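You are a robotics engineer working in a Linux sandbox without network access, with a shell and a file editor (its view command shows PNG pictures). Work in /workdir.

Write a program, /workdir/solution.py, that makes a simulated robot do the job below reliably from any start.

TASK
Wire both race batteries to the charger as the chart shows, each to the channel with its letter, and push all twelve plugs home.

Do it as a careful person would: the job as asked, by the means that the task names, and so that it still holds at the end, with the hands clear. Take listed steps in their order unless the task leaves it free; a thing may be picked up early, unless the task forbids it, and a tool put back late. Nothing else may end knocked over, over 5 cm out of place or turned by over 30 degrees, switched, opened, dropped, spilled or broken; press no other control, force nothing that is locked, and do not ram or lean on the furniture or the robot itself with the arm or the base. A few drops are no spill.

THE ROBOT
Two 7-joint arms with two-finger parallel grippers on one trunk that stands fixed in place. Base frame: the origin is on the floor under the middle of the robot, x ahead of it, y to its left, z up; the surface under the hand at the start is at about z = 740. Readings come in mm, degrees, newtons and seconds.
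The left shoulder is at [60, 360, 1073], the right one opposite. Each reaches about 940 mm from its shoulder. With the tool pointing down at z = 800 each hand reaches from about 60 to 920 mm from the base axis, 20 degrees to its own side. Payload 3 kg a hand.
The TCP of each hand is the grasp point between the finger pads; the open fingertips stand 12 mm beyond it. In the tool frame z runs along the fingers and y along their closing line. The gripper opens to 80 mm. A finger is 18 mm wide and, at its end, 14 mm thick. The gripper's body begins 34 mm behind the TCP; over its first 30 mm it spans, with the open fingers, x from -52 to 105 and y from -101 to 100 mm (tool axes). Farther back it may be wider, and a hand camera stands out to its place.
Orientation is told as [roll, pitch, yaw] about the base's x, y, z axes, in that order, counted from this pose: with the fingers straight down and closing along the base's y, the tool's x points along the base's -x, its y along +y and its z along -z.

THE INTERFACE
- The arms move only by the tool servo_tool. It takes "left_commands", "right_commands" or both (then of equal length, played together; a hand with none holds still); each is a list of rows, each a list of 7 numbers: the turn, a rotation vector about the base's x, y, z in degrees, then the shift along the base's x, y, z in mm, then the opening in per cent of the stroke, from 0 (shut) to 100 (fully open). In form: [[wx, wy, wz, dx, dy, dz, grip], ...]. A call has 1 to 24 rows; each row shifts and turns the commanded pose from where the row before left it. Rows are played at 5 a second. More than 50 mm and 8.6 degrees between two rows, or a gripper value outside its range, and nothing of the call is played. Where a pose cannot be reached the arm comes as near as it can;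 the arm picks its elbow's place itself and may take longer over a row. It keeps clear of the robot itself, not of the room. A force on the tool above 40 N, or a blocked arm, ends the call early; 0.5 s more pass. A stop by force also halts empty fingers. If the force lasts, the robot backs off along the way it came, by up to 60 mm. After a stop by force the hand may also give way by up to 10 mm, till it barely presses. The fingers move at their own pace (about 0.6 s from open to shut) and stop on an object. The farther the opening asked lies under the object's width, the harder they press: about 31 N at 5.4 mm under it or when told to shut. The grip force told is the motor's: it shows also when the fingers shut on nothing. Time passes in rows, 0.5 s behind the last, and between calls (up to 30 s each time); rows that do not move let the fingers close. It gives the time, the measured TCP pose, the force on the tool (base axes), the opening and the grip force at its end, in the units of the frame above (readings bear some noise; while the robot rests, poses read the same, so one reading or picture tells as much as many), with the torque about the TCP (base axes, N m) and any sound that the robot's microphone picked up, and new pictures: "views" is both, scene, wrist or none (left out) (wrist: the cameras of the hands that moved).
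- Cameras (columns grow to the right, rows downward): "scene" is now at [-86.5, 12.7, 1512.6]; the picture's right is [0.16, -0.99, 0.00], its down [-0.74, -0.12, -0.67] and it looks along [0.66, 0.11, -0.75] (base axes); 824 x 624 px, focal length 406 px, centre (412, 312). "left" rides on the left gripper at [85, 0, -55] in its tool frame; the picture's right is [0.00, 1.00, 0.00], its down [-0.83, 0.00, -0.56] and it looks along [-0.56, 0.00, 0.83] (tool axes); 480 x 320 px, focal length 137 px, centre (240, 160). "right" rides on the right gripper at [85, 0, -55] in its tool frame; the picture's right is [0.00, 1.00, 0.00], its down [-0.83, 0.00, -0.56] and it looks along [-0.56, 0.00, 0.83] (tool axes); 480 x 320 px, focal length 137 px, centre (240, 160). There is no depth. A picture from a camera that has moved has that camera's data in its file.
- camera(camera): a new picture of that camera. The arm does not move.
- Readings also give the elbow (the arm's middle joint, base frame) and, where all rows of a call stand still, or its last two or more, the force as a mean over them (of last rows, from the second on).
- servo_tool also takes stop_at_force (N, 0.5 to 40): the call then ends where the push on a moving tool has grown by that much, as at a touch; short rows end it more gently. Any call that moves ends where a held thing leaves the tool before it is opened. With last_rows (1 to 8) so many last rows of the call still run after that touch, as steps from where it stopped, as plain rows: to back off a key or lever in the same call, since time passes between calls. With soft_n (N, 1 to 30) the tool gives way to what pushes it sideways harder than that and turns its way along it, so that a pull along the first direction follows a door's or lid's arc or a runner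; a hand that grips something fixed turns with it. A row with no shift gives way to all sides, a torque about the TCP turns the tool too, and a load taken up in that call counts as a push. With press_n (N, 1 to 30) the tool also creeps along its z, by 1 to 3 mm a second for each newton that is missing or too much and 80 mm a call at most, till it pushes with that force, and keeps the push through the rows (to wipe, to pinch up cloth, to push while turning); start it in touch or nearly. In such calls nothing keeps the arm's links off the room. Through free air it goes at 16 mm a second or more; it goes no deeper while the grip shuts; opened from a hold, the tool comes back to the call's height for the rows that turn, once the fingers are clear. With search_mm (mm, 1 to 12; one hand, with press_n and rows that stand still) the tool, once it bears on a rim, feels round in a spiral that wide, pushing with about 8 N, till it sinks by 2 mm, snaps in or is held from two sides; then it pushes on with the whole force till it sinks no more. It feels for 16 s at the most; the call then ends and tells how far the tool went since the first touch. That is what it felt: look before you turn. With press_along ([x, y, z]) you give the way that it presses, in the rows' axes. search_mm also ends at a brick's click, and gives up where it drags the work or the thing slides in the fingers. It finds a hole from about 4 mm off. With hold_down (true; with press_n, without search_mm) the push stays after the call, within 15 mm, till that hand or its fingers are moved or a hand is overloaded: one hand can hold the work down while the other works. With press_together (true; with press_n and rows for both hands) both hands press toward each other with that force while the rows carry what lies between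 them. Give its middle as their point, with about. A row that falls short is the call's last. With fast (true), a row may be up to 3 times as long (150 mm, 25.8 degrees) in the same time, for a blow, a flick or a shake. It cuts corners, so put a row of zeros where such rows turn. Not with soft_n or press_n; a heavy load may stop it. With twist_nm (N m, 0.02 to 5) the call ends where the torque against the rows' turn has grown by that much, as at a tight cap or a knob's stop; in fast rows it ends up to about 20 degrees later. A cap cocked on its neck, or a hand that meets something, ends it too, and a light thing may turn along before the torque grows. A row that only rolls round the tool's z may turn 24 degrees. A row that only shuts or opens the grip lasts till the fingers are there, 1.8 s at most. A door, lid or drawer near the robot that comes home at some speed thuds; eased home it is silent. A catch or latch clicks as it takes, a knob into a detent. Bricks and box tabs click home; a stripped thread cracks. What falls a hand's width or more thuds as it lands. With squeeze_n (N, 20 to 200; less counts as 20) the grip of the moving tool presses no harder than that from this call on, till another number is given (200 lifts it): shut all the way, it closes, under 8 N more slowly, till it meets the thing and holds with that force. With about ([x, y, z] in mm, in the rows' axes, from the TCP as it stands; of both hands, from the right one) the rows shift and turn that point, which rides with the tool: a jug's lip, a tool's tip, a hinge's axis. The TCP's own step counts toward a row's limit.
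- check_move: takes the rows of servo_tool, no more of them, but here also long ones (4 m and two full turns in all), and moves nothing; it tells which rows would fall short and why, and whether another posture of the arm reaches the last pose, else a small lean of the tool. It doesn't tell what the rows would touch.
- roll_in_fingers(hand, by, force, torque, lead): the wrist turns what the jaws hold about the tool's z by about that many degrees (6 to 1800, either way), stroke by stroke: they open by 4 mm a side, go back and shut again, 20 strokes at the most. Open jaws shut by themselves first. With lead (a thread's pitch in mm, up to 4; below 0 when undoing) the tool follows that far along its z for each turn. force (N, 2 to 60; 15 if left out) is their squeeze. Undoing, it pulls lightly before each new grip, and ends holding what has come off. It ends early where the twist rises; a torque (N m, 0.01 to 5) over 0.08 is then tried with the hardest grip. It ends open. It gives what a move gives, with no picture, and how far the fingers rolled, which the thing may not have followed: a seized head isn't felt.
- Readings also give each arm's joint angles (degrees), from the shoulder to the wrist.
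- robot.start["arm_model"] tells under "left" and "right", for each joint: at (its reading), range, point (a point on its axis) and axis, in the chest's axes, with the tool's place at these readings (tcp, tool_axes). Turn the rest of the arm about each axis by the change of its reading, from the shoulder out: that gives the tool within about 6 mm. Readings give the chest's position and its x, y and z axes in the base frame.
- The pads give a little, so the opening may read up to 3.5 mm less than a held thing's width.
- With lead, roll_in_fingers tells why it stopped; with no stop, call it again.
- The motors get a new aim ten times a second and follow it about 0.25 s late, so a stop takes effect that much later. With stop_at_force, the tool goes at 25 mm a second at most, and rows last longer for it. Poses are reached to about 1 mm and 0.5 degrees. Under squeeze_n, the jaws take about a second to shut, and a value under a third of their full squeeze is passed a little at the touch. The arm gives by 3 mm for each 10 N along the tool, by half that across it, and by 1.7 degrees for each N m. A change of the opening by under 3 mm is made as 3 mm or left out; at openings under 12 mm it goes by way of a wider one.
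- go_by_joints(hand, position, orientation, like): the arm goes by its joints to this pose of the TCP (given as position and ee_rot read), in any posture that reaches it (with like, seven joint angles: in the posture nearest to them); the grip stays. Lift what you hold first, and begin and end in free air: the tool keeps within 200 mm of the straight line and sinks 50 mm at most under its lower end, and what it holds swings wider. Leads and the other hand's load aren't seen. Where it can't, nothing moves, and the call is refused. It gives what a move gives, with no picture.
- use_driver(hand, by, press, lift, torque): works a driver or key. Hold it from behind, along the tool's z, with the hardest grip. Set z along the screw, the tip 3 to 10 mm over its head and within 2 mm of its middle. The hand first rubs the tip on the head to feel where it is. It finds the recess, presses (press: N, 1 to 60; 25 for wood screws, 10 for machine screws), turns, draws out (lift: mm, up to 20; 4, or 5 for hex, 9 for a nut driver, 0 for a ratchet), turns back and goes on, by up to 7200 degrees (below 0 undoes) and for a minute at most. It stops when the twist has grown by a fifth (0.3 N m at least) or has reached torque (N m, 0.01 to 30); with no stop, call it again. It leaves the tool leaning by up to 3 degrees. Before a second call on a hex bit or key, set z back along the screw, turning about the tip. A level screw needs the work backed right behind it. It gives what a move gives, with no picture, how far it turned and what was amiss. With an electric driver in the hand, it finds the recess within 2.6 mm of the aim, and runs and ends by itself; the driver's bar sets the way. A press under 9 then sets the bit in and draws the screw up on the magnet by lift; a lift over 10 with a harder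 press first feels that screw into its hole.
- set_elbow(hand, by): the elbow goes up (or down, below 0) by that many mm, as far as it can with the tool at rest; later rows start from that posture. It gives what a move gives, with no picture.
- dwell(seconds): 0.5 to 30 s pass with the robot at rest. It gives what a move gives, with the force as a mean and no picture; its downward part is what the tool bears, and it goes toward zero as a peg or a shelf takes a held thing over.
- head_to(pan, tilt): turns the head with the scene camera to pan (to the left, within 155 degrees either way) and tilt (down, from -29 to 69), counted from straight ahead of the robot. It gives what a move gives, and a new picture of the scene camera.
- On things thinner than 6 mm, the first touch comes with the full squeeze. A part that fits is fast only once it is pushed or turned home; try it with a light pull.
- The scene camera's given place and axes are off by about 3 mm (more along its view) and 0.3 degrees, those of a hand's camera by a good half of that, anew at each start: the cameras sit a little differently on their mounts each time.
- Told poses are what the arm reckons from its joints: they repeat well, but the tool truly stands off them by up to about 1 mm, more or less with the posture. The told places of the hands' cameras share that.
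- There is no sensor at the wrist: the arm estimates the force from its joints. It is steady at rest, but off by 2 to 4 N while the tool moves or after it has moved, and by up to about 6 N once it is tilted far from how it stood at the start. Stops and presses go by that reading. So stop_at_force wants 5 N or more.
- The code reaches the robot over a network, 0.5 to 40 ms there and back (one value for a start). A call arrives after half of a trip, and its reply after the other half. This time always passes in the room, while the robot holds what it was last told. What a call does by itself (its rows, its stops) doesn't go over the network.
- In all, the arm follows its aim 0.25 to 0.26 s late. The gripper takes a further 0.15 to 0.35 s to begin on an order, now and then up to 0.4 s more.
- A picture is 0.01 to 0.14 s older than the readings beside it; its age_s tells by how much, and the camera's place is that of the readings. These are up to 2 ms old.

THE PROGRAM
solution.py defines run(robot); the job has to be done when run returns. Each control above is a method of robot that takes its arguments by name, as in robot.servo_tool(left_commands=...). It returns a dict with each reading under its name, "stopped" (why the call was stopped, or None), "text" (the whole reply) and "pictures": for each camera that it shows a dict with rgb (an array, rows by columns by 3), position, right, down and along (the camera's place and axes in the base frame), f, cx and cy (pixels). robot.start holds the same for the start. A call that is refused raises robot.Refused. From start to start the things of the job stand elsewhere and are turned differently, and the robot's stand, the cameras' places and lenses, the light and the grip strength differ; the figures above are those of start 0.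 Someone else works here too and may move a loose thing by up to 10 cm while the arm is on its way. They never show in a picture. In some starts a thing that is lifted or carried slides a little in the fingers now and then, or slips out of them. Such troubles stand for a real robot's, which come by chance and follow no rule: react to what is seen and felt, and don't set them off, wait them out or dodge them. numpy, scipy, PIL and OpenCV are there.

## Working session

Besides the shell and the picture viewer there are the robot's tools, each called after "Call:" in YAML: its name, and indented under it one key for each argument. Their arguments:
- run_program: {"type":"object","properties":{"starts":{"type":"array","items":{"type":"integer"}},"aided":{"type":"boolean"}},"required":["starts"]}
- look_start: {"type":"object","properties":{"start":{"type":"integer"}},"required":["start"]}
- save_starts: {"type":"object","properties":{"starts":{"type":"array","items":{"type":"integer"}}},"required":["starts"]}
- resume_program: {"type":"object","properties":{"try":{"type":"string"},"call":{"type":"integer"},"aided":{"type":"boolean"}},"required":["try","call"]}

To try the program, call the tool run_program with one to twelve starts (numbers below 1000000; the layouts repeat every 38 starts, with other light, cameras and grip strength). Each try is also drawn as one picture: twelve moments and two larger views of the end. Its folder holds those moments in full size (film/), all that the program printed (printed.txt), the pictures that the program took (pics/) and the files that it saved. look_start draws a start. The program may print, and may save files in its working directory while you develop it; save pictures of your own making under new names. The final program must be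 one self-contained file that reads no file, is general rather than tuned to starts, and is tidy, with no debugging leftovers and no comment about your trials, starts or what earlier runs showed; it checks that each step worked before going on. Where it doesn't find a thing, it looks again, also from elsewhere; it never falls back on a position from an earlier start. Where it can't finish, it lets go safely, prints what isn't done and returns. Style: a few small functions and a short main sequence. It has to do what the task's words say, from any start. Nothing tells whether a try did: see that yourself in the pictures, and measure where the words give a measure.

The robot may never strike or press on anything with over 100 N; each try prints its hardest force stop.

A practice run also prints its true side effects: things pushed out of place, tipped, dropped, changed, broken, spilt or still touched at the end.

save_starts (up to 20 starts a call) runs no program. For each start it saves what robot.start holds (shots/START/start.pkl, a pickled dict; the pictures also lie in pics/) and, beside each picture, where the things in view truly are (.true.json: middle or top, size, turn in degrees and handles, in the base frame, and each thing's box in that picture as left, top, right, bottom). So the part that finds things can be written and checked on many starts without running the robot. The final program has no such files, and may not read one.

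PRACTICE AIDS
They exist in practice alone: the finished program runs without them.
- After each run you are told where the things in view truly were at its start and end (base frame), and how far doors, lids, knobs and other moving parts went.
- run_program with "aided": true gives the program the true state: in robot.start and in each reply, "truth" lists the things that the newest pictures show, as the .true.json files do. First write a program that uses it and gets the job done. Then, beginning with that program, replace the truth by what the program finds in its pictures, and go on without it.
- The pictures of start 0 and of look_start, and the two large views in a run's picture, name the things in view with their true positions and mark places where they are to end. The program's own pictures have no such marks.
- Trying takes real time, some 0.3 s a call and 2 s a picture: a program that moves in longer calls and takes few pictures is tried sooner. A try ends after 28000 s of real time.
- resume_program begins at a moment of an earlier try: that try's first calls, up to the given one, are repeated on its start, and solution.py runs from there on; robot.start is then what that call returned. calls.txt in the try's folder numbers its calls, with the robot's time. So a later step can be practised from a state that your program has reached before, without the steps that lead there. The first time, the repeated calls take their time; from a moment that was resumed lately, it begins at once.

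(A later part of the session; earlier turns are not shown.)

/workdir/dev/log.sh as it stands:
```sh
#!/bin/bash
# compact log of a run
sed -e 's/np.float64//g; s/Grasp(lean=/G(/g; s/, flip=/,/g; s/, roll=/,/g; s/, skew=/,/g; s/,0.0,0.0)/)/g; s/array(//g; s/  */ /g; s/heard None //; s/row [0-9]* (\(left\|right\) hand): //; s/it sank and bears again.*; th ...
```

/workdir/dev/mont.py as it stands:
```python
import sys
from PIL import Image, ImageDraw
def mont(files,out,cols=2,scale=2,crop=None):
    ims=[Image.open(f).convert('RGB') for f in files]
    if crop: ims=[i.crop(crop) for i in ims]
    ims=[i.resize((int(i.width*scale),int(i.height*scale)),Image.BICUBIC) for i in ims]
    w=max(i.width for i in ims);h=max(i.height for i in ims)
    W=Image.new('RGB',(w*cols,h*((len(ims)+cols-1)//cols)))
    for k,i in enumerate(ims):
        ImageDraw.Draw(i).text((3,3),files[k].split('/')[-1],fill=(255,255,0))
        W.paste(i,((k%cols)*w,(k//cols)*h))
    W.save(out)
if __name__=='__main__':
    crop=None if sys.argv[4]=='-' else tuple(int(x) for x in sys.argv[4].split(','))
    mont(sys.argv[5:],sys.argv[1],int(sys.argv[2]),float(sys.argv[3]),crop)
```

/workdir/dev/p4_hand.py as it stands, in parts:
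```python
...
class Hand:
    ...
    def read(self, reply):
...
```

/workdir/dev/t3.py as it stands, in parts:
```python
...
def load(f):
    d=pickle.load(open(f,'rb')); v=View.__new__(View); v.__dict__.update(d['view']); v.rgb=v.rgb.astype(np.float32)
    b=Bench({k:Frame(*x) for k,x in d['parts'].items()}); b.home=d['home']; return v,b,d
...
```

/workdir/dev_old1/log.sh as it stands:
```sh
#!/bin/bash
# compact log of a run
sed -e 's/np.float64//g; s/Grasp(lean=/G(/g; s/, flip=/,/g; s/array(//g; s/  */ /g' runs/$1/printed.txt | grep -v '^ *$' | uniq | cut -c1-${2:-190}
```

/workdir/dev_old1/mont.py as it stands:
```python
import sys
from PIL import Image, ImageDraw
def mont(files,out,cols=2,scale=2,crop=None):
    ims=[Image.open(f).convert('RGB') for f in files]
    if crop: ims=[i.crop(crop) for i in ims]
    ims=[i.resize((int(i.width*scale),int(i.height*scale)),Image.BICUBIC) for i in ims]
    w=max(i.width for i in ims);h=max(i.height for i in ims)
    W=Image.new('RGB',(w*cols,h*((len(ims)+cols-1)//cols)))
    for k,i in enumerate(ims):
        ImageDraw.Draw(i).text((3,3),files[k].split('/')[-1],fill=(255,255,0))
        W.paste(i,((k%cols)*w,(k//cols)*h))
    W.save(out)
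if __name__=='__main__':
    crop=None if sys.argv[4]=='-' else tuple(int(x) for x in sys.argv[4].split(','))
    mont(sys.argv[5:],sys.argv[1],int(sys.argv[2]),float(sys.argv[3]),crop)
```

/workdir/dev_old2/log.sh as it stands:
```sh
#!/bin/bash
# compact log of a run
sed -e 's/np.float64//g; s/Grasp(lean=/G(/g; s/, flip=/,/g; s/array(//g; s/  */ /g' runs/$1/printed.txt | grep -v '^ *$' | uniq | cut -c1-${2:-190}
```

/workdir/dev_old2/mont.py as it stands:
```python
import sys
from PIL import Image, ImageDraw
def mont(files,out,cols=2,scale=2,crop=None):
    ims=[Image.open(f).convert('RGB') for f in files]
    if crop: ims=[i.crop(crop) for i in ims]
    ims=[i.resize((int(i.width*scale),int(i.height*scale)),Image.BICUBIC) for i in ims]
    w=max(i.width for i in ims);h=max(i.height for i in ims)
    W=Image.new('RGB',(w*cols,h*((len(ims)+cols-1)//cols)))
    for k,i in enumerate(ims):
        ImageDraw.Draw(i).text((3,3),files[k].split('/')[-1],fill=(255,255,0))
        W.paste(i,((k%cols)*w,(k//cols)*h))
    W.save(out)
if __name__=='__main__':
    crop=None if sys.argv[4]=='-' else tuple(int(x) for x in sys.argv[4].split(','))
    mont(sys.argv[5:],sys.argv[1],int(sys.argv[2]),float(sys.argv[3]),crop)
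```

View /workdir/v/a.png

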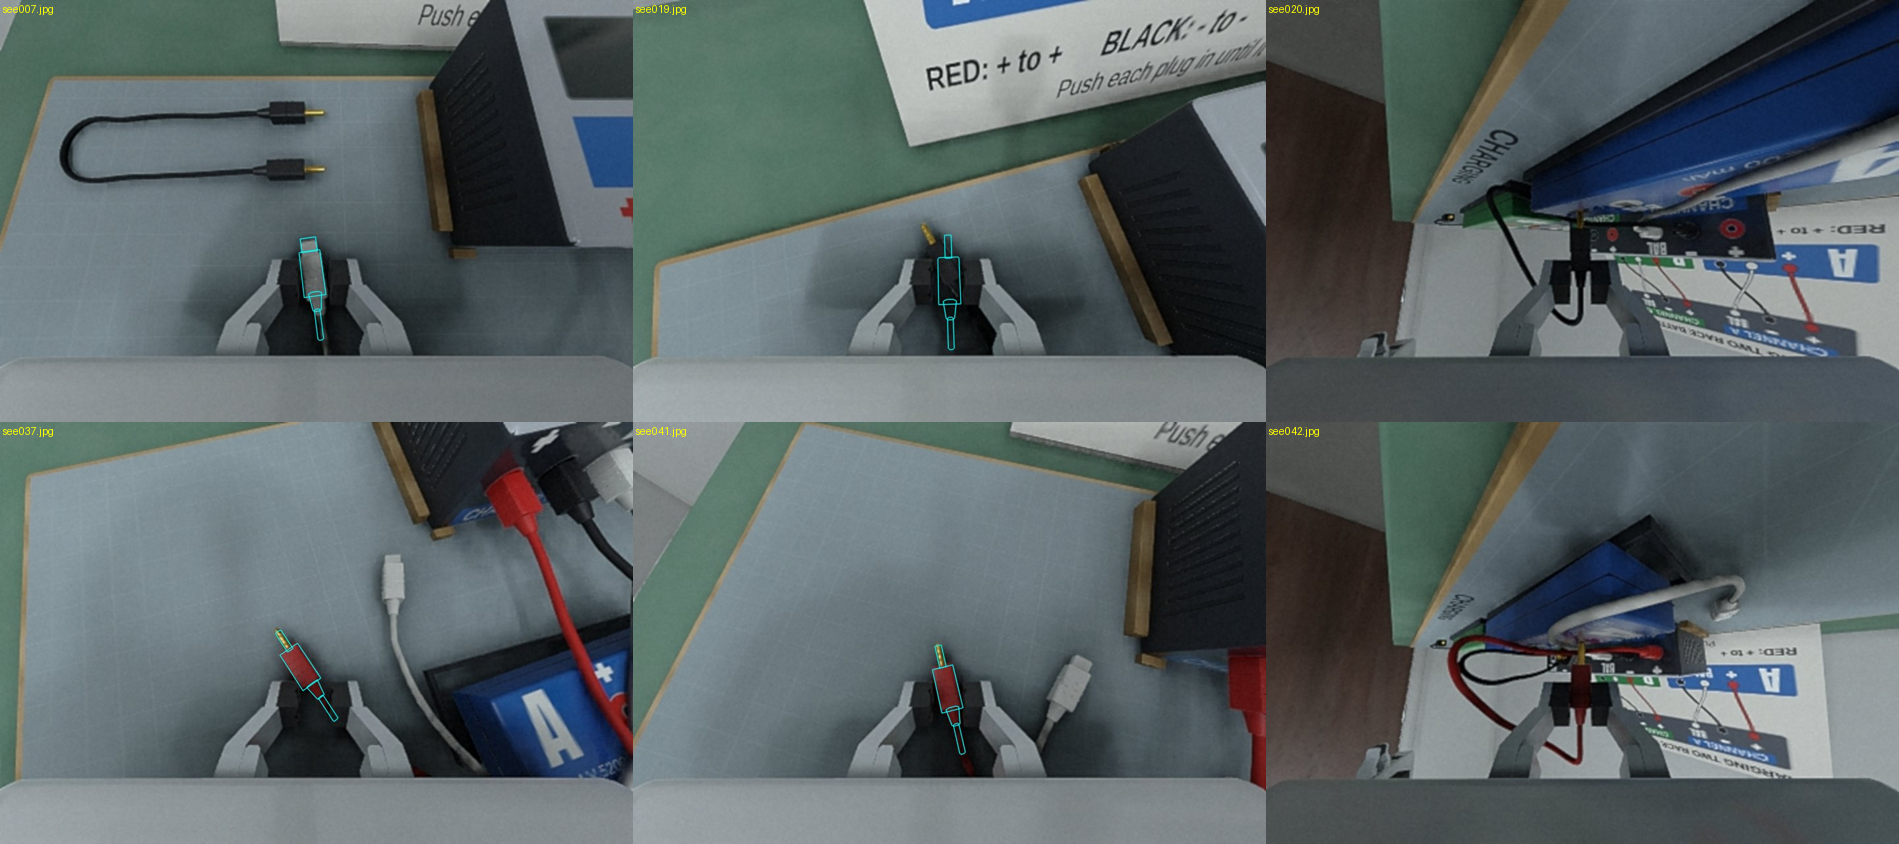

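```bash
cd /workdir; for n in 2 3 4; do echo "=== $n"; dev/log.sh 018_start$n 135 | grep -v "^follow\|^survey\|^options\| | .* | "; done
```

```text
=== 2
plan ('charger', 'B', 'red') G(0,False) 0 None None
 see#2 39.4 r 0.87 (-14 -216 5) h90 p1 e(-1 -2 0)
 gripped 44.4 11.2 [-0.3 0. -0.1]
 held: truth-want [ 1. 0. -1.] tilt 90 yaw -90.0
 hold 54.9 [-3. -1.6 8.7]
 entered 58.6 depth 8.2 [-5.8 0.6 0.1]
 pushed 61.5 True [-1.6 0.5 -0.1] [-5.7 1. 1.7] 11.2
plan ('B', 'B', 'red') G(45,True) 90 G(15,True,8,0) ([ 20., -200.]), 0)
 see#6 86.9 r 0.99 (17 -192 5) h-10 p6 e(-2 -0 0)
 first grip 91.9 10.8
 see#7 98.5 r 1.26 (17 -201 6) h-13 p0 e(-2 0 1)
 gripped 100.9 11.2 [ 0.1 -0. -1. ]
 held: truth-want [-0. -0. -2.] tilt 2 yaw 177.0
 entered 111.9 depth 6.5 [0.6 0.2 7.5]
 pushed 115.4 True [0.4 0.4 2.8] [1.9 0. 7.1] 11.2
plan ('charger', 'B', 'white') G(0,False) 0 None None
 see#11 142.9 w 0.87 (52 -233 6) h147 p0 e(24 -451 1)
 gripped 147.3 11.5 [ 0.5 -0. -0.6]
 held: truth-want [-19. 308. -27.] tilt 90 yaw 180.0
 hold 160.1 [-3.2 -2.3 9. ]
 entered 163.2 depth 3.0 [-5. 0.8 -0.4]
 pushed 170.3 True [ 8. 0.6 -0.8] [-8.1 2. 2.3] 11.2
 see#14 189.4 b 0.78 (-75 -216 5) h90 p0 e(-1 0 1) | b 0.74 (-117 -217 5) h92 p0 e(-1 -1 1)
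 see#15 195.9 b 0.85 (-117 -217 5) h91 p-0 e(-1 -1 1) | b 0.60 (-75 -217 5) h89 p-1 e(-1 -1 1)
 see#17 208.0 b 0.97 (-74 -216 6) h89 p-0 e(-1 0 1) | b 1.05 (-116 -216 6) h92 p0 e(-1 -0 1)
 see#18 214.2 b 0.70 (-117 -217 5) h91 p-0 e(-2 -0 1) | b 0.75 (-75 -216 5) h89 p-0 e(-2 0 1)
 see#19 219.0 b 0.73 (-75 -217 5) h89 p-0 e(-2 -0 1) | b 0.74 (-117 -217 5) h92 p-0 e(-2 -0 1)
white plug of B: no loose white plug is to be seen
 see#21 231.7 b 0.74 (-75 -217 5) h90 p-0 e(-1 -0 1) | b 0.75 (-117 -216 5) h92 p-0 e(-1 -0 1)
 see#22 237.7 b 0.70 (-75 -217 5) h89 p-0 e(-1 -0 1) | b 0.87 (-117 -216 5) h91 p-0 e(-1 -0 1)
 see#24 249.3 b 1.00 (-74 -216 6) h89 p-0 e(-1 0 1) | b 1.01 (-116 -216 6) h92 p0 e(-1 0 1)
 see#25 255.5 b 0.68 (-117 -217 5) h92 p-0 e(-2 -1 1) | b 0.73 (-75 -216 5) h89 p-1 e(-1 0 1)
 see#26 260.1 b 0.83 (-75 -217 5) h89 p-0 e(-2 -1 1) | b 0.84 (-117 -217 5) h91 p-0 e(-2 -1 1)
white plug of B: no loose white plug is to be seen
 see#28 276.3 b 0.76 (-117 -217 5) h93 p0 e(-2 -1 1) | b 0.74 (-75 -217 5) h89 p0 e(-1 -1 1)
plan ('charger', 'B', 'black') G(0,False) 0 None None
 see#29 281.9 b 0.83 (-117 -217 5) h92 p-1 e(-1 -1 0)
 gripped 286.9 11.2 [ 0.1 -0. -0.4]
 held: truth-want [ 1. -1. 0.] tilt 90 yaw -90.0
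 hold 297.6 [-7.6 2.8 14.5]
 entered 301.9 depth 9.7 [-4.3 0.1 0.4]
 pushed 304.7 True [ 0.1 -0.1 0.3] [-6.9 -0.1 1.6] 11.2
 see#32 323.1 b 0.72 (-31 -183 5) h-9 p-0 e(-1 0 -0)
plan ('B', 'B', 'black') G(45,True) 90 G(15,True,0,0) ([ 0., -200.]), 0)
 see#33 330.6 b 0.98 (-31 -184 6) h-10 p-3 e(-1 -0 0)
 first grip 335.8 11.5
 see#34 343.0 b 0.78 (-7 -199 6) h-1 p-0 e(-11 3 1)
black plug of B: the fingers do not hold the plug squarely (gap 4.0 mm)
 see#39 382.7 b 0.55 (11 -197 5) h-16 p0 e(1 0 1)
plan ('B', 'B', 'black') G(45,True) 45 G(15,True,8,0) ([ 10., -200.]), 0)
 see#40 392.5 b 0.49 (11 -197 5) h-16 p-1 e(0 0 1)
 first grip 397.1 10.8
 see#41 403.7 b 1.01 (7 -202 6) h-12 p0 e(-2 -0 -0)
 gripped 406.0 11.2 [-0.2 0. -0.2]
 held: truth-want [ 0. 0. -3.] tilt 3 yaw 134.0
 entered 418.2 depth 5.1 [ 0.3 -0.1 8.9]
 pushed 421.8 True [ 0.1 -0.6 4.4] [1.8 0.3 8.2] 11.2
home: 5 missing: [('A', 'A', 'red'), ('A', 'A', 'black'), ('A', 'A', 'white'), ('B', 'B', 'white'), ('charger', 'A', 'red'), ('charger'
=== 3
plan ('charger', 'A', 'white') G(0,False) 0 None None
 see#2 40.5 w 0.86 (-16 218 6) h-90 p2 e(1 2 2)
 gripped 45.6 11.3 [ 0.2 0. -0.3]
 ! left 49.3 heard thud [703.8 11.1 831.1] [-3.8 4.6 -5.3]
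 held: truth-want [-0. -1. -1.] tilt 91 yaw -91.0
 hold 56.2 [-4.1 0.3 15.3]
 entered 58.8 depth -0.2 [-8.2 1.9 -1. ]
 searched 75.9 depth 1.0 [-7. -2.9 -4.2]
 pushed 75.9 False [-7. -2.9 -4.2] [-4.4 -2.9 4.3] 11.3
 held: truth-want [ 0. -1. -1.] tilt 91 yaw -91.0
 entered 81.2 depth 2.1 [-5.9 -0.4 -0.6]
 ! left 90.1 sank [721.4 6.9 789. ] [-0.5 -1.9 -1.4]
 searched 90.1 depth 4.8 [-3.2 -0.9 -0.9]
 pushed 92.3 True [ 0.3 -1.3 -0.5] [-6.2 0.2 1.4] 11.3
plan ('A', 'A', 'white') G(45,True) -90 G(15,True,0,0) ([ -2., 241.]), 75)
 see#7 116.5 w 1.03 (-6 203 8) h74 p15 e(0 1 1)
 first grip 121.2 11.3
 see#8 127.8 w 0.89 (-4 237 6) h93 p0 e(-0 -0 -5)
 gripped 130.1 10.5 [-0.2 -0. -0.6]
 held: truth-want [ 0. 2. -1.] tilt 16 yaw 90.0
 entered 139.5 depth 0.8 [-0. -0.4 7.2]
 searched 156.7 depth 6.3 [-0.7 7.4 1.7]
 pushed 164.2 False [ 1.2 12.4 -6. ] [-7.5 6.7 26.3] 10.5
 held: truth-want [ 0. -0. 5.] tilt 56 yaw 90.0
 entered 170.5 depth 7.7 [0.4 0.3 0.3]
 ! left 181.8 the force on the tool passed its limit at 40 N (the rea [627.5 56.8 789.1] [ 0.5 -1.1 -1.9]
 searched 181.8 depth 13.6 [ 3.9 3. -5.6]
 pushed 187.7 False [ 4. 3.2 -5.8] [-6.8 2. 29.2] 10.5
 held: truth-want [-1. -0. 5.] tilt 62 yaw 88.0
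white plug of A: the plug did not click home
plan ('A', 'A', 'white') G(45,True) -90 G(15,True,0,0) ([ 2., 241.]), 105)
 see#14 218.8 w 0.96 (5 228 6) h117 p6 e(4 -8 -12)
 first grip 224.2 0.0
white plug of A: the fingers do not hold the plug squarely (gap 0.0 mm)
plan ('charger', 'A', 'black') G(0,False) 0 None None
 see#17 247.8 b 0.87 (84 213 5) h-87 p1 e(1 1 0)
 gripped 251.7 11.3 [ 0.5 -0. 0.3]
 held: truth-want [-0. -1. -0.] tilt 90 yaw -90.0
 hold 262.4 [-2.7 2.3 14.4]
 entered 266.0 depth 7.9 [-6.1 0.2 0.1]
 pushed 268.9 True [-2. 0. 0.3] [-6.9 2.9 3. ] 11.3
plan ('A', 'A', 'black') G(45,True) -45 G(15,True,-8,30) ([111., 222.]), -15)
 see#21 294.4 b 0.90 (112 199 4) h13 p3 e(1 1 0)
 first grip 299.0 0.0
black plug of A: the fingers do not hold the plug squarely (gap 0.0 mm)
plan ('A', 'A', 'black') G(45,True) -45 G(15,True,-8,30) ([111., 222.]), -15)
 see#24 323.2 b 0.86 (115 195 5) h16 p2 e(1 1 1)
 first grip 328.3 0.0
black plug of A: the fingers do not hold the plug squarely (gap 0.0 mm)
plan ('charger', 'A', 'red') G(0,False) 0 None None
 see#27 354.2 r 0.94 (-127 217 5) h-98 p1 e(1 2 1)
 gripped 358.8 11.3 [-0.1 0. -0.1]
 held: truth-want [ 1. -1. -1.] tilt 90 yaw -90.0
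 hold 369.6 [-4.2 0.4 15.8]
 entered 373.2 depth 7.0 [-7. -0.1 0.2]
 pushed 376.1 True [-2.7 -0.1 0.4] [-7. 2.5 -0.1] 11.3
plan ('A', 'A', 'red') G(45,True) -90 G(30,True,-8,-30) ([-19., 228.]), 15)
 see#31 403.1 r 1.23 (-31 192 12) h19 p1 e(0 1 5)
 first grip 408.1 10.5
 see#32 414.7 r 1.08 (-18 231 6) h38 p0 e(-0 1 0)
 gripped 417.0 11.1 [ 0.2 0. -0.9]
 held: truth-want [ 0. -1. -7.] tilt 1 yaw 0.0
 entered 427.4 depth 3.0 [ 0.2 0.1 11. ]
 pushed 431.1 True [0.5 0.3 6.3] [-0.5 0.4 5. ] 11.1
home: 4 missing: [('A', 'A', 'black'), ('A', 'A', 'white'), ('B', 'B', 'red'), ('B', 'B', 'black'), ('B', 'B', 'white'), ('charger', 'B
=== 4
plan ('charger', 'B', 'red') G(0,False) 1 None None
 see#2 41.5 r 0.84 (-14 -216 5) h91 p-1 e(-0 -1 -0)
 gripped 46.0 11.0 [-0.7 -0. -0.2]
 held: truth-want [2. 0. 1.] tilt 90 yaw -89.0
 hold 56.5 [-6.1 0.2 11.2]
 entered 59.6 depth 5.9 [-8.1 -0.3 -0.5]
 pushed 63.2 True [-2.5 0.3 -0.4] [-7.8 -1.1 3.2] 11.0
plan ('B', 'B', 'red') G(45,True) 91 G(15,True,8,0) ([ 20., -200.]), 1)
 see#6 88.7 r 1.00 (15 -196 5) h-9 p5 e(-1 0 -1)
 first grip 93.3 10.8
 see#7 100.3 r 1.24 (18 -201 6) h-11 p0 e(-0 1 0)
 gripped 102.6 11.0 [ 0.2 -0. -0.7]
 held: truth-want [ 1. -1. -1.] tilt 3 yaw -177.0
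 entered 114.0 depth 7.5 [0.1 0.5 6.5]
 pushed 118.5 True [0.2 0.3 1.1] [-0.3 1.1 8.7] 11.0
plan ('charger', 'B', 'white') G(0,False) 1 None None
 see#11 144.6 w 0.77 (84 -218 5) h90 p0 e(64 -435 -0)
 gripped 149.3 11.0 [-0.6 0. 0.4]
 held: truth-want [-25. 309. -26.] tilt 90 yaw -179.0
 hold 159.6 [-3.3 0.8 11.7]
 entered 162.3 depth 1.2 [-6.8 0.4 -0.1]
 ! right 172.8 heard snap sank [767.1 -59.9 787.7] [-2.1 1.4 0.7]
 searched 172.8 depth 8.8 [ 0.8 -0.2 -0.1]
 pushed 172.8 True [ 0.8 -0.2 -0.1] [-2.2 0.2 1.6] 11.0
plan ('B', 'B', 'white') G(45,True) 91 G(0,True,8,0) ([ 61., -202.]), 16)
 see#15 198.4 w 0.73 (70 -191 6) h-8 p-2 e(51 -407 1)
 first grip 203.4 10.8
 see#16 210.6 w 0.63 (63 -203 5) h-9 p0 e(45 -419 -0)
 gripped 212.5 11.0 [ 0.2 -0. 0.3]
 held: truth-want [ 65. 318. -46.] tilt 90 yaw -179.0
 entered 222.3 depth -4.0 [-0.2 -0.3 12. ]
 searched 239.4 depth 0.7 [-0.9 1.2 7.3]
 pushed 239.4 False [-0.9 1.2 7.3] [-3.9 -5.1 8.1] 11.0
 held: truth-want [ 65. 317. -39.] tilt 90 yaw -179.0
 entered 243.9 depth -1.9 [0.2 1.1 9.9]
 ! right 250.9 sank [661.3 -81.7 799.5] [ 3.1 4.3 -1.9]
 searched 250.9 depth 1.0 [-2.8 -2.1 7. ]
 pushed 250.9 False [-2.8 -2.1 7. ] [2.3 0.7 1.9] 11.0
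 held: truth-want [ 67. 320. -39.] tilt 90 yaw -179.0
white plug of B: the plug did not click home
plan ('B', 'B', 'white') G(45,True) 91 G(0,True,8,0) ([ 61., -202.]), 16)
 see#22 286.6 w 0.94 (65 -195 9) h-11 p23 e(46 -411 3)
 first grip 291.5 11.3
 see#23 299.2 w 0.36 (57 -202 5) h11 p-0 e(39 -418 -0)
white plug of B: the plug is not between the fingers
plan ('charger', 'B', 'black') G(0,False) 1 None None
 see#26 327.6 b 0.91 (-113 -216 6) h91 p-1 e(-0 -1 0)
 gripped 332.3 11.2 [ 0.2 -0. -0. ]
 held: truth-want [1. 0. 1.] tilt 90 yaw -88.0
 hold 342.9 [-2. 1.4 9.1]
 entered 346.4 depth 7.0 [-7. -0.3 -0.6]
 pushed 350.0 True [-0.7 -0.2 -0.6] [-8.5 -2.7 1.9] 11.0
 see#29 369.7 b 0.99 (-37 -200 5) h-23 p0 e(-0 1 -1) | w 0.63 (56 -190 5) h-17 p-0 e(38 -407 -0)
plan ('B', 'B', 'black') G(45,True) 91 G(15,True,0,0) ([ -19., -218.]), -14)
 see#30 376.2 b 1.02 (-37 -200 5) h-23 p7 e(-0 1 -1)
 first grip 381.3 11.5
 see#31 387.8 b 1.26 (-19 -219 6) h-27 p0 e(-0 1 -1)
 gripped 390.1 11.5 [-0. -0. 0.4]
 held: truth-want [ 1. -1. -4.] tilt 2 yaw -177.0
 entered 398.9 depth -3.3 [-0.4 -0.1 17.3]
 ! right 401.8 sank [ 664.2 -112.2 802.1] [ 0.9 1.2 -0.2]
 searched 401.8 depth 4.5 [-0.5 -0.9 9.5]
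 pushed 406.9 True [ 0. -0.9 5.1] [-4.6 -1.4 12.2] 11.0
home: 5 missing: [('A', 'A', 'red'), ('A', 'A', 'black'), ('A', 'A', 'white'), ('B', 'B', 'white'), ('charger', 'A', 'red'), ('charger'
```

```bash
cd /workdir; for n in 5 6; do echo "=== $n"; dev/log.sh 018_start$n 125 | grep -v "^follow\|^survey\|^options\| | .* | "; done; python3 dev/mont.py v/a.png 3 0.66 - runs/018_start2/see0{10,14,16}.jpg runs/018_start3/see0{08,09,21}.jpg
```

```text
=== 5
plan ('charger', 'A', 'black') G(0,False) 0 None None
 see#2 41.9 b 1.00 (83 216 5) h-90 p-2 e(1 2 0)
 gripped 46.2 11.1 [0.1 0. 0.4]
 held: truth-want [1. 0. 0.] tilt 90 yaw -91.0
 hold 56.8 [-4.8 -3.2 13.2]
 entered 60.3 depth 6.8 [-7.2 -0.2 -0.1]
 pushed 63.9 True [-0.9 -0.2 -0.1] [-8.9 4. 2.3] 11.1
 unreachable left hand would fall short: row 8, 9, 10, 11, 12, 13, 14 (row 8: the arm is stretched; short by 9.0 mm and 55.
plan ('A', 'A', 'black') G(45,True) -45 G(15,False,-8,-30) ([ 50., 179.]), -90)
 see#6 89.6 b 0.90 (38 143 6) h-4 p-2 e(-0 0 -0)
 first grip 94.2 10.9
black plug of A: the plug has to be taken anew
plan ('A', 'A', 'black') G(45,True) -45 G(15,True,0,-30) ([ 60., 180.]), -90)
 see#9 125.0 b 1.00 (52 179 7) h-50 p9 e(0 -0 0)
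 first grip 130.1 11.1
 see#10 140.7 b 0.73 (60 189 6) h-87 p-0 e(-6 18 -0)
black plug of A: the fingers do not hold the plug squarely (gap 1.5 mm)
plan ('charger', 'A', 'white') G(0,False) 0 None None
 see#13 168.4 w 0.94 (-15 219 6) h-91 p1 e(-0 1 1)
 gripped 173.0 11.1 [-0. -0. 0.8]
 held: truth-want [ 1. 1. -1.] tilt 93 yaw -91.0
 hold 183.4 [-8.9 -3.9 12.3]
 entered 185.3 depth -1.2 [-9.2 -0.5 -0.3]
 ! left 195.8 sank [755.6 4. 787.6] [-0.8 -0.1 1. ]
 searched 195.8 depth 3.7 [-4.3 -0.1 -0.4]
 pushed 198.7 True [-0.4 -0.8 -0.2] [-6.1 0.1 0.4] 11.1
plan ('A', 'A', 'white') G(45,True) -90 G(30,True,-8,-30) ([ 41., 210.]), 0)
 see#17 223.9 w 1.05 (45 200 5) h25 p1 e(0 0 1)
 first grip 228.9 10.7
 see#18 235.6 w 0.68 (44 212 5) h30 p0 e(2 -0 -0)
 gripped 238.3 10.7 [-0.3 0. 0.1]
 held: truth-want [-0. 0. -8.] tilt 3 yaw -2.0
 entered 247.7 depth -7.5 [ 0.5 -0.2 15.5]
 searched 264.6 depth -2.7 [-2. 0.5 10.7]
 pushed 264.6 False [-2. 0.5 10.7] [ 6.4 -6.1 -0.5] 10.9
 held: truth-want [ 0. -1. -6.] tilt 5 yaw 1.0
 entered 268.6 depth -4.8 [-0.2 0.7 12.8]
 searched 285.5 depth -0.5 [1.7 3.7 8.5]
 pushed 285.5 False [1.7 3.7 8.5] [ 1. -1.9 7.2] 10.9
 held: truth-want [-0. -1. -4.] tilt 8 yaw -1.0
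white plug of A: the plug did not click home
plan ('A', 'A', 'white') G(45,True) -90 G(0,True,-8,0) ([ 41., 210.]), 0)
 see#24 320.8 w 1.00 (37 202 10) h37 p26 e(0 -0 -1)
 first grip 325.5 11.3
 ! left 331.3 the force on the tool passed its limit at 40 N (the rea [777.4 185.7 765.6] [1. 0. 0.6]
white plug of A: the left hand was stopped on its way
plan ('charger', 'A', 'red') G(0,False) 0 None None
 see#27 359.5 r 0.98 (-113 216 5) h-90 p-1 e(0 1 0)
 gripped 364.1 11.1 [ 0.6 0. -0.1]
 held: truth-want [ 2. 0. -0.] tilt 90 yaw -90.0
 hold 374.5 [-7. -3.6 12.7]
 entered 378.2 depth 7.7 [-6.3 -0.7 0.5]
 pushed 381.8 True [-0.8 -0.9 0.4] [-9.6 0.2 1.7] 11.1
plan ('A', 'A', 'red') G(45,True) -90 G(15,True,0,0) ([-19., 218.]), 15)
 see#31 407.6 r 1.05 (-27 190 6) h19 p2 e(-0 0 0)
 first grip 412.1 12.0
 see#32 419.8 r 1.12 (-17 222 6) h40 p0 e(-0 -1 -0)
 gripped 422.0 11.1 [ 0. -0. 0.4]
 held: truth-want [-0. 1. -7.] tilt 1 yaw -3.0
 entered 430.7 depth -4.9 [ 0.1 0.1 18.9]
 ! left 440.0 sank [659.5 82.7 804. ] [-1.7 -1. 0.2]
 searched 440.0 depth 3.1 [ 2.8 0.1 10.9]
 pushed 445.8 False [ 3.2 0.1 10.4] [-8.1 3.1 26.5] 11.1
 held: truth-want [-1. 1. -6.] tilt 4 yaw 0.0
 entered 450.3 depth -4.9 [-0.3 -0.2 18.9]
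 ! left 460.3 sank [659. 83.2 802.7] [ 0.4 -1.4 1.1]
 searched 460.3 depth 4.4 [2.3 0.6 9.6]
 pushed 466.1 True [2.2 0.1 4.4] [-4.1 -1.2 16.6] 11.1
home: 4 missing: [('A', 'A', 'black'), ('A', 'A', 'white'), ('B', 'B', 'red'), ('B', 'B', 'black'), ('B', 'B', 'white'), ('ch
=== 6
plan ('charger', 'B', 'red') G(0,False) 1 None None
 see#2 40.5 r 0.87 (-15 -216 5) h91 p-2 e(-0 -1 1)
 gripped 45.1 11.1 [ 0.6 -0. 0.5]
 held: truth-want [ 1. 0. -0.] tilt 90 yaw -89.0
 hold 55.5 [-6. 1.7 17.1]
 entered 57.9 depth 1.9 [-12.1 -0.7 -0.1]
 ! right 60.6 sank [699.3 20.9 788.8] [-3. -1.5 -1.2]
 searched 60.6 depth 9.3 [-4.7 -0.5 0.1]
 pushed 63.6 True [-1.1 -0.4 0.2] [-9.4 -1.8 1.4] 11.1
plan ('B', 'B', 'red') G(45,True) 31 G(15,True,8,0) ([ 20., -200.]), 1)
 see#6 89.5 r 1.09 (-7 -197 6) h-13 p8 e(-2 0 -0)
 first grip 93.4 10.8
 see#7 100.6 r 1.10 (23 -204 6) h-22 p0 e(-2 -0 -2)
 gripped 102.9 11.1 [ 0. -0. 0.2]
 short [592.6 -26.1 806.2 30.9 -45. 0. ] [593.8 -24.9 821.4] 0.5
red plug of B: the right hand was stopped on its way
plan ('B', 'B', 'red') G(45,True) 46 G(0,True,8,0) ([ 31., -192.]), 16)
 see#10 146.7 r 1.19 (32 -179 9) h-58 p28 e(-2 2 -1)
 first grip 151.3 10.2
 see#11 160.8 r 1.09 (35 -196 6) h-7 p0 e(-2 -1 -2)
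 gripped 163.3 10.8 [-0.5 0. -0.6]
 held: truth-want [-1. -1. -7.] tilt 6 yaw 136.0
 entered 175.9 depth -0.3 [ 1.2 -0.7 14.3]
 searched 193.1 depth 2.3 [ 4.4 -0.2 11.7]
 pushed 198.9 False [ 4.6 -0.8 10.8] [-7.9 6.1 28.7] 11.1
 held: truth-want [-2. -1. -7.] tilt 4 yaw 136.0
 entered 205.6 depth 1.2 [ 1.1 -2.1 12.8]
 ! right 213.2 sank [596.5 -25.8 806.4] [-0.7 -2.4 1.7]
 searched 213.2 depth 2.2 [ 1.8 1.9 11.8]
 pushed 219.8 False [ 3.1 2.1 10.3] [-3.9 -3.7 27.9] 11.1
 held: truth-want [-2. -2. -6.] tilt 4 yaw 137.0
red plug of B: the plug did not click home
plan ('charger', 'B', 'white') G(0,False) 1 None None
 see#17 261.6 w 0.57 (83 -238 29) h-13 p18 e(62 -455 25)
white plug of B: a finger has come down on something
plan ('charger', 'B', 'white') G(0,False) 1 None None
 see#20 288.7 w 0.70 (80 -237 29) h-15 p19 e(60 -453 25)
white plug of B: a finger has come down on something
plan ('charger', 'B', 'black') G(0,False) 1 None None
 see#23 318.5 b 0.89 (-112 -215 5) h91 p-1 e(0 -0 1)
 gripped 323.6 11.1 [ 0.5 0. -0.3]
 held: truth-want [ 0. -0. -0.] tilt 90 yaw -89.0
 hold 333.9 [-8.3 2. 17.2]
 entered 338.1 depth 10.2 [-3.8 -0.3 -0.3]
 pushed 341.1 True [ 0.2 0. -0.3] [-6.9 -0.5 3.6] 11.1
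plan ('B', 'B', 'black') G(45,True) 31 G(15,True,0,0) ([ -49., -212.]), 16)
 see#27 366.6 b 1.05 (-41 -206 5) h-28 p0 e(-1 1 0)
 first grip 371.4 11.1
 see#28 379.0 b 0.73 (-58 -214 5) h15 p-0 e(-18 3 -0)
black plug of B: the fingers do not hold the plug squarely (gap 1.8 mm)
plan ('B', 'B', 'black') G(45,True) 46 G(15,True,0,0) ([ -38., -235.]), -29)
 see#31 408.4 b 1.08 (-36 -223 5) h-22 p1 e(-1 0 -1)
 first grip 413.0 11.1
 see#32 420.5 b 1.34 (-40 -235 6) h-30 p1 e(-2 1 0)
 gripped 422.6 11.1 [-0.3 -0. 0.1]
 held: truth-want [ 1. 0. -1.] tilt 1 yaw 136.0
 entered 435.2 depth 12.9 [-0.2 0. 1.1]
 pushed 439.6 False [-0.1 0. -8. ] [ 0.1 -0.9 1.2] 11.1
 held: truth-want [ 0. 1. -2.] tilt 1 yaw 136.0
 entered 446.8 depth 13.9 [ 0.3 -0.2 0.1]
 searched 464.5 depth 26.7 [ -3. 5.1 -12.7]
 pushed 464.5 False [ -3. 5.1 -12.7] [-1.6 0.3 7.3] 11.1
 held: truth-want [-2. -1. -0.] tilt 17 yaw 138.0
black plug of B: the plug did not click home
home: 2 missing: [('A', 'A', 'red'), ('A', 'A', 'black'), ('A', 'A', 'white'), ('B', 'B', 'red'), ('B', 'B', 'black'), ('B', 
```

View /workdir/v/a.png

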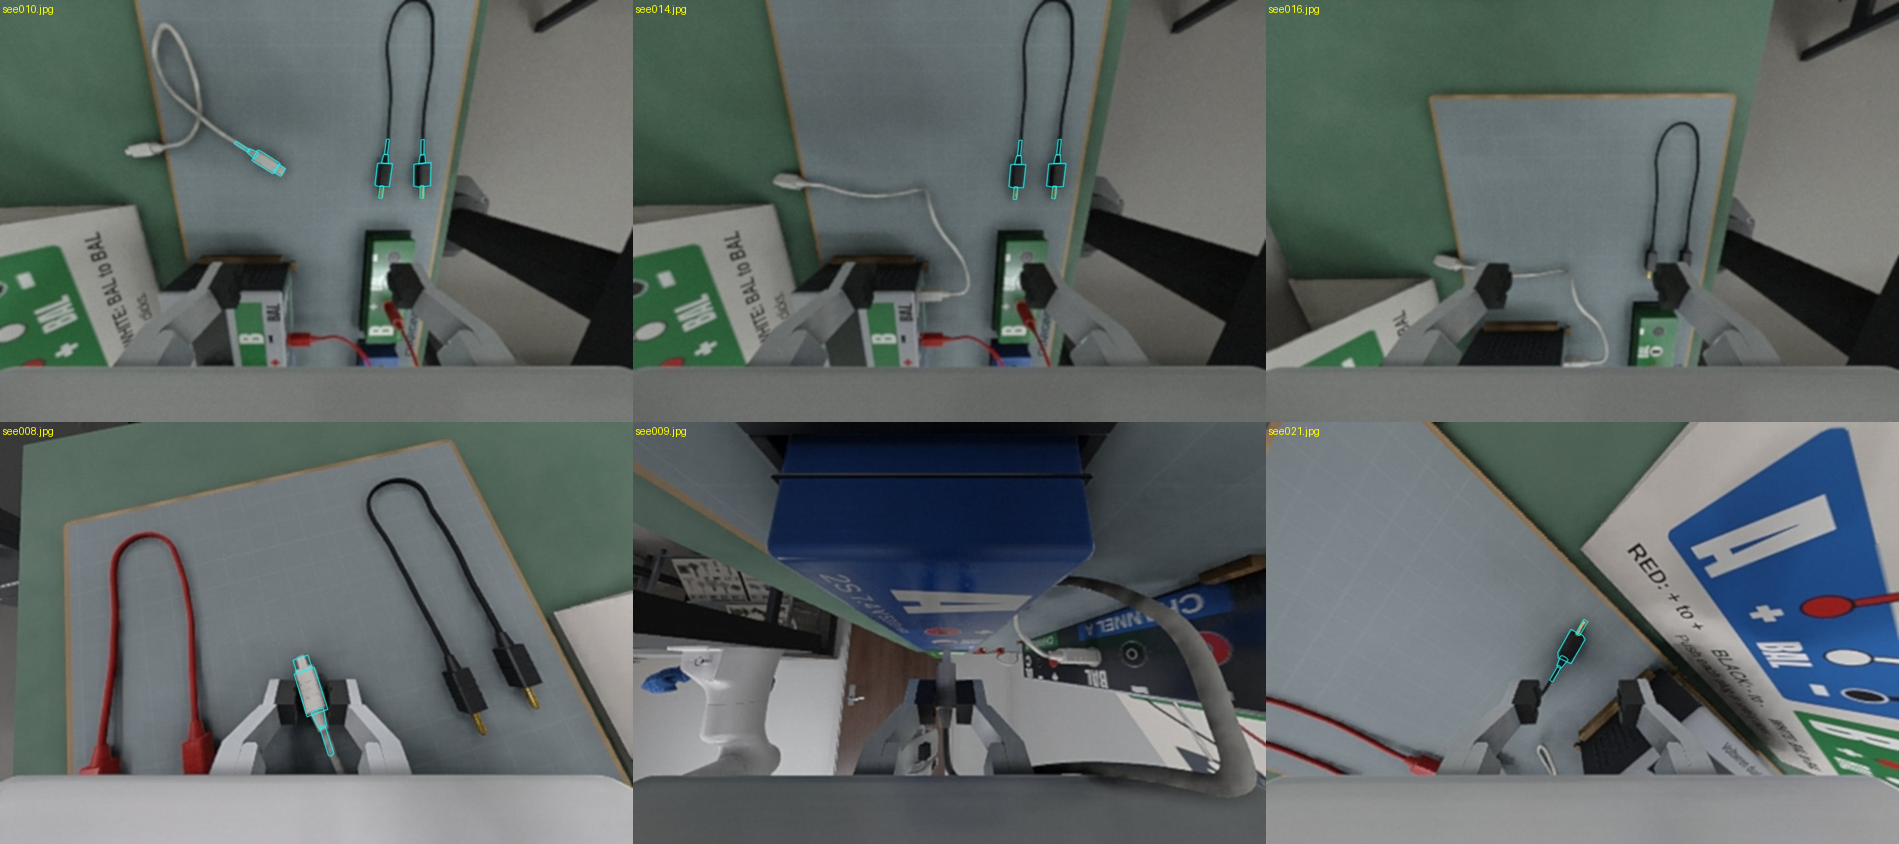

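```bash
cd /workdir; cat > dev/moved.py <<'E'
import pickle,glob,sys,re,numpy as np
for run in sys.argv[1:]:
    log=open(f'runs/{run}/printed.txt').read(); T={int(a):float(b) for a,b in re.findall(r'see#(\d+) ([\d.]+)',log)}
    last={}; print(run)
    for f in sorted(glob.glob(f'runs/{run}/see*.pkl')):
        n=int(f[-7:-4]); d=pickle.load(open(f,'rb')); y0=d['parts']['charger'][0][1]
        for t in d['all'] or []:
            if t['name'].endswith('lead'):
                k=(t['name'].split()[0],'A' if t['centre'][1]>y0 else 'B'); c=np.array(t['centre'])
                if abs(c[1]-y0)<170: continue
                if k in last and np.linalg.norm(c-last[k][0])>4: print('  ',k,'t',last[k][1],'->',T.get(n),(c-last[k][0]).round(),'top',t['top_z'])
                last[k]=(c,T.get(n))
E
python3 dev/moved.py 018_start{1,2,3,4,5,6}; sed -n 1,200p runs/018_start2/calls.txt | awk '{print}' | cut -c1-110 | sed -n '52,100p'
```

```text
018_start1
   ('white', 'B') t 39.5 -> 50.1 [-4.  5.  0.] top 755.0
018_start2
   ('red', 'A') t 39.4 -> 50.8 [ 5. -1.  0.] top 756.0
   ('white', 'B') t 39.4 -> 50.8 [18. 16.  4.] top 766.0
   ('white', 'B') t 142.9 -> 184.9 [-74. 121.   8.] top 781.0
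   ('white', 'B') t 343.0 -> 403.7 [ 1.  0. -4.] top 781.0
018_start3
   ('black', 'B') t 40.5 -> 51.9 [9. 4. 0.] top 754.0
   ('white', 'B') t 40.5 -> 51.9 [-44.  86.  13.] top 788.0
018_start4
   ('white', 'B') t 144.6 -> 387.8 [-137.  135.   14.] top 781.0
018_start5
   ('white', 'A') t 125.0 -> 140.7 [1. 4. 0.] top 754.0
018_start6
   ('white', 'B') t 219.8 -> 245.4 [7. 0. 0.] top 754.0
52 74.9 s camera
53 78.6 s servo_tool
54 79.4 s servo_tool
55 79.4 s camera
56 82.1 s check_move
57 86.2 s servo_tool
58 86.9 s servo_tool
59 86.9 s camera
60 88.5 s servo_tool
61 89.2 s servo_tool
62 90.8 s servo_tool
63 91.9 s servo_tool
64 93.2 s servo_tool
65 94.8 s servo_tool
66 95.9 s servo_tool
67 97.8 s servo_tool
68 98.5 s servo_tool
69 98.5 s camera
70 99.8 s servo_tool
71 100.9 s servo_tool
72 105.8 s servo_tool
73 106.9 s servo_tool
74 107.7 s servo_tool
75 108.4 s servo_tool
76 108.4 s camera
77 111.9 s servo_tool
78 112.6 s servo_tool
79 113.3 s servo_tool
80 114.0 s servo_tool
81 114.7 s servo_tool
82 115.4 s servo_tool
83 116.2 s servo_tool
84 117.6 s servo_tool
85 119.3 s servo_tool
86 122.2 s servo_tool
87 126.9 s servo_tool
88 127.6 s servo_tool
89 127.7 s camera
90 131.6 s servo_tool
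91 135.3 s servo_tool
92 136.0 s servo_tool
93 136.0 s camera
94 138.9 s check_move
95 142.2 s servo_tool
96 142.9 s servo_tool
97 142.9 s camera
98 144.0 s servo_tool
99 144.7 s servo_tool
100 146.2 s servo_tool
```

```bash
cd /workdir; python3 - <<'E'
import pickle
for run,ns in (('018_start3',(1,2,3,4)),('018_start2',(2,3))):
  for n in ns:
    d=pickle.load(open(f'runs/{run}/see{n:03d}.pkl','rb'))
    print(run,n,'; '.join('%s %s %s'%(t['name'][0]+t['name'].split()[-1][:2],[int(v) for v in t['centre']],t.get('yaw','')) for t in d['all']))
E
grep -n "follow" runs/018_start3/printed.txt | head -3; sed -n 26,42p runs/018_start3/calls.txt | tr '\n' ';'; ls runs/018_start3/film
```

```text
018_start3 1 rle [614, 287, 752] ; rpl [593, 193, 754] -180.0; rpl [635, 193, 754] -180.0; wle [712, 287, 752] ; wpl [691, 196, 754] -180.0; wpl [733, 196, 754] -180.0; ble [810, 287, 752] ; bpl [789, 193, 754] -180.0; bpl [831, 193, 754] -180.0; ble [615, -330, 752] ; bpl [594, -236, 754] 0.0; bpl [636, -236, 754] 0.0; rle [713, -330, 752] ; rpl [692, -236, 754] 0.0; rpl [734, -236, 754] 0.0; wle [811, -329, 752] 
018_start3 2 rle [614, 287, 752] ; rpl [593, 193, 754] -180.0; rpl [635, 193, 754] -180.0; wle [712, 287, 752] ; wpl [691, 196, 754] -180.0; wpl [733, 196, 754] -180.0; ble [810, 287, 752] ; bpl [789, 193, 754] -180.0; bpl [831, 193, 754] -180.0; ble [615, -330, 752] ; bpl [594, -236, 754] 0.0; bpl [636, -236, 754] 0.0; rle [713, -330, 752] ; rpl [692, -236, 754] 0.0; rpl [734, -236, 754] 0.0; wle [811, -329, 752] 
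018_start3 3 rle [616, 287, 752] ; rpl [582, 194, 754] 173.0; rpl [637, 193, 754] 178.0; wle [643, 103, 766] ; wpl [711, 7, 781] -91.0; wpl [731, 170, 756] -70.0; ble [807, 286, 752] ; bpl [793, 190, 754] -178.0; bpl [829, 194, 754] -179.0; ble [624, -326, 752] ; bpl [595, -235, 754] 4.0; bpl [644, -230, 754] -1.0; rle [713, -329, 752] ; rpl [694, -236, 754] -4.0; rpl [734, -236, 754] 0.0; wle [767, -243, 765] 
018_start3 4 rle [616, 287, 752] ; rpl [583, 194, 755] 173.0; rpl [637, 193, 754] 178.0; wle [701, 76, 771] ; wpl [719, 4, 777] -91.0; wpl [709, 175, 757] 160.0; ble [807, 286, 752] ; bpl [793, 190, 754] -178.0; bpl [830, 194, 754] -179.0; ble [624, -326, 752] ; bpl [595, -235, 754] 4.0; bpl [644, -230, 754] 0.0; rle [713, -329, 752] ; rpl [695, -236, 754] -3.0; rpl [734, -236, 754] 0.0; wle [768, -242, 765] 
018_start2 2 rle [589, 257, 752] ; rpl [568, 163, 754] 180.0; rpl [610, 163, 754] 180.0; wle [687, 257, 752] ; wpl [666, 166, 754] 180.0; wpl [708, 166, 754] 180.0; ble [785, 256, 752] ; bpl [764, 163, 754] 180.0; bpl [806, 163, 754] 180.0; ble [588, -360, 752] ; bpl [567, -266, 754] 0.0; bpl [609, -266, 754] 0.0; rle [686, -360, 752] ; rpl [665, -266, 754] 0.0; rpl [707, -266, 754] 0.0; wle [784, -360, 752] 
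018_start2 3 rle [594, 256, 752] ; rpl [567, 163, 754] 177.0; rpl [615, 162, 756] 178.0; wle [686, 256, 752] ; wpl [666, 165, 754] 179.0; wpl [707, 166, 754] -178.0; ble [782, 255, 752] ; bpl [755, 163, 754] 174.0; bpl [778, 163, 756] 165.0; ble [588, -361, 752] ; bpl [564, -267, 754] 6.0; bpl [606, -267, 754] -3.0; rle [610, -168, 767] ; rpl [682, -80, 780] -90.0; rpl [704, -245, 754] -108.0; wle [802, -344, 756] 
20:follow 106.0 8 [ 2.1 -0.7  0. ] -0.2
42:follow 208.2 9 [0.1 0.3 0. ] -0.0
49:follow 234.5 9 [0.  0.4 0. ] -0.0
26 40.5 s servo_tool;27 40.5 s camera;28 42.1 s servo_tool;29 42.9 s servo_tool;30 44.4 s servo_tool;31 45.6 s servo_tool;32 49.3 s servo_tool;33 50.5 s servo_tool;34 51.2 s servo_tool;35 51.9 s servo_tool;36 52.0 s camera;37 54.3 s servo_tool;38 56.2 s servo_tool;39 58.8 s servo_tool;40 75.9 s servo_tool;41 76.0 s camera;42 76.9 s servo_tool;00_0s.png
01_19s.png
02_46s.png
03_76s.png
04_103s.png
05_123s.png
06_166s.png
07_207s.png
08_260s.png
09_311s.png
10_387s.png
11_447s.png
```

```bash
cd /workdir; for n in 2 3 4 5 6; do echo "== $n $(grep -h '^follow' runs/018_start$n/printed.txt | sed 's/follow //; s/  */ /g; s/ 0. *]/]/' | tr '\n' ';')"; done; python3 dev/mont.py v/a.png 3 0.66 - runs/018_start6/see0{29,33,34,16}.jpg runs/018_start4/see0{17,33}.jpg
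```

```text
== 2 74.9 9 [0. 1.2] 0.0;127.6 6 [0.2 0.9] -0.1;184.9 3 [ 5.9 -0.5] 0.5;227.2 5 [-0.1 0.3] -0.1;268.1 6 [ 0. -0.1] -0.1;318.6 4 [0. 0.1] -0.0;359.6 4 [-0.1 0.2] -0.1;433.0 4 [-0.2 -0.2] -0.1;
== 3 106.0 8 [ 2.1 -0.7] -0.2;208.2 9 [0.1 0.3] -0.0;234.5 9 [0. 0.4] -0.0;283.1 9 [-0. 0.2] -0.0;311.8 9 [0. 0.5] -0.0;341.2 7 [0.4 0.3] -0.1;390.4 6 [0.5 0.2] -0.1;443.1 6 [-0. 0.4] 0.1;
== 4 76.8 9 [0.4 0.4] 0.1;131.3 7 [0.7 0.3] 0.2;186.8 5 [1.4 0.1] 0.2;275.3 6 [-0.4 -0.1] -0.2;314.1 6 [-0.3 -0.3] -0.2;365.1 3 [-0.1 -0.2] -0.2;418.9 5 [ 0. -0.] -0.1;
== 5 78.3 10 [ 0.2 -0.2] 0.0;110.4 10 [ 0.1 -0.1] 0.0;155.3 10 [-0. 0.] 0.0;212.4 8 [ 0.8 -0.1] -0.0;309.4 8 [ 0.4 -0.6] 0.1;345.9 6 [ 0.3 -0.5] 0.1;396.0 5 [ 0.4 -0.8] 0.1;477.8 5 [ 1.3 -0.3] -0.1;
== 6 77.8 9 [0.6 0.3] 0.1;135.6 8 [0.4 0.2] 0.1;245.4 5 [0.7 0.6] 0.1;274.3 5 [0.4 0.5] 0.1;304.8 6 [0.5 0.6] 0.1;354.9 4 [1. 0.5] 0.1;396.4 4 [0.6 0.9] 0.0;489.4 5 [0.6 0.7] 0.1;
```

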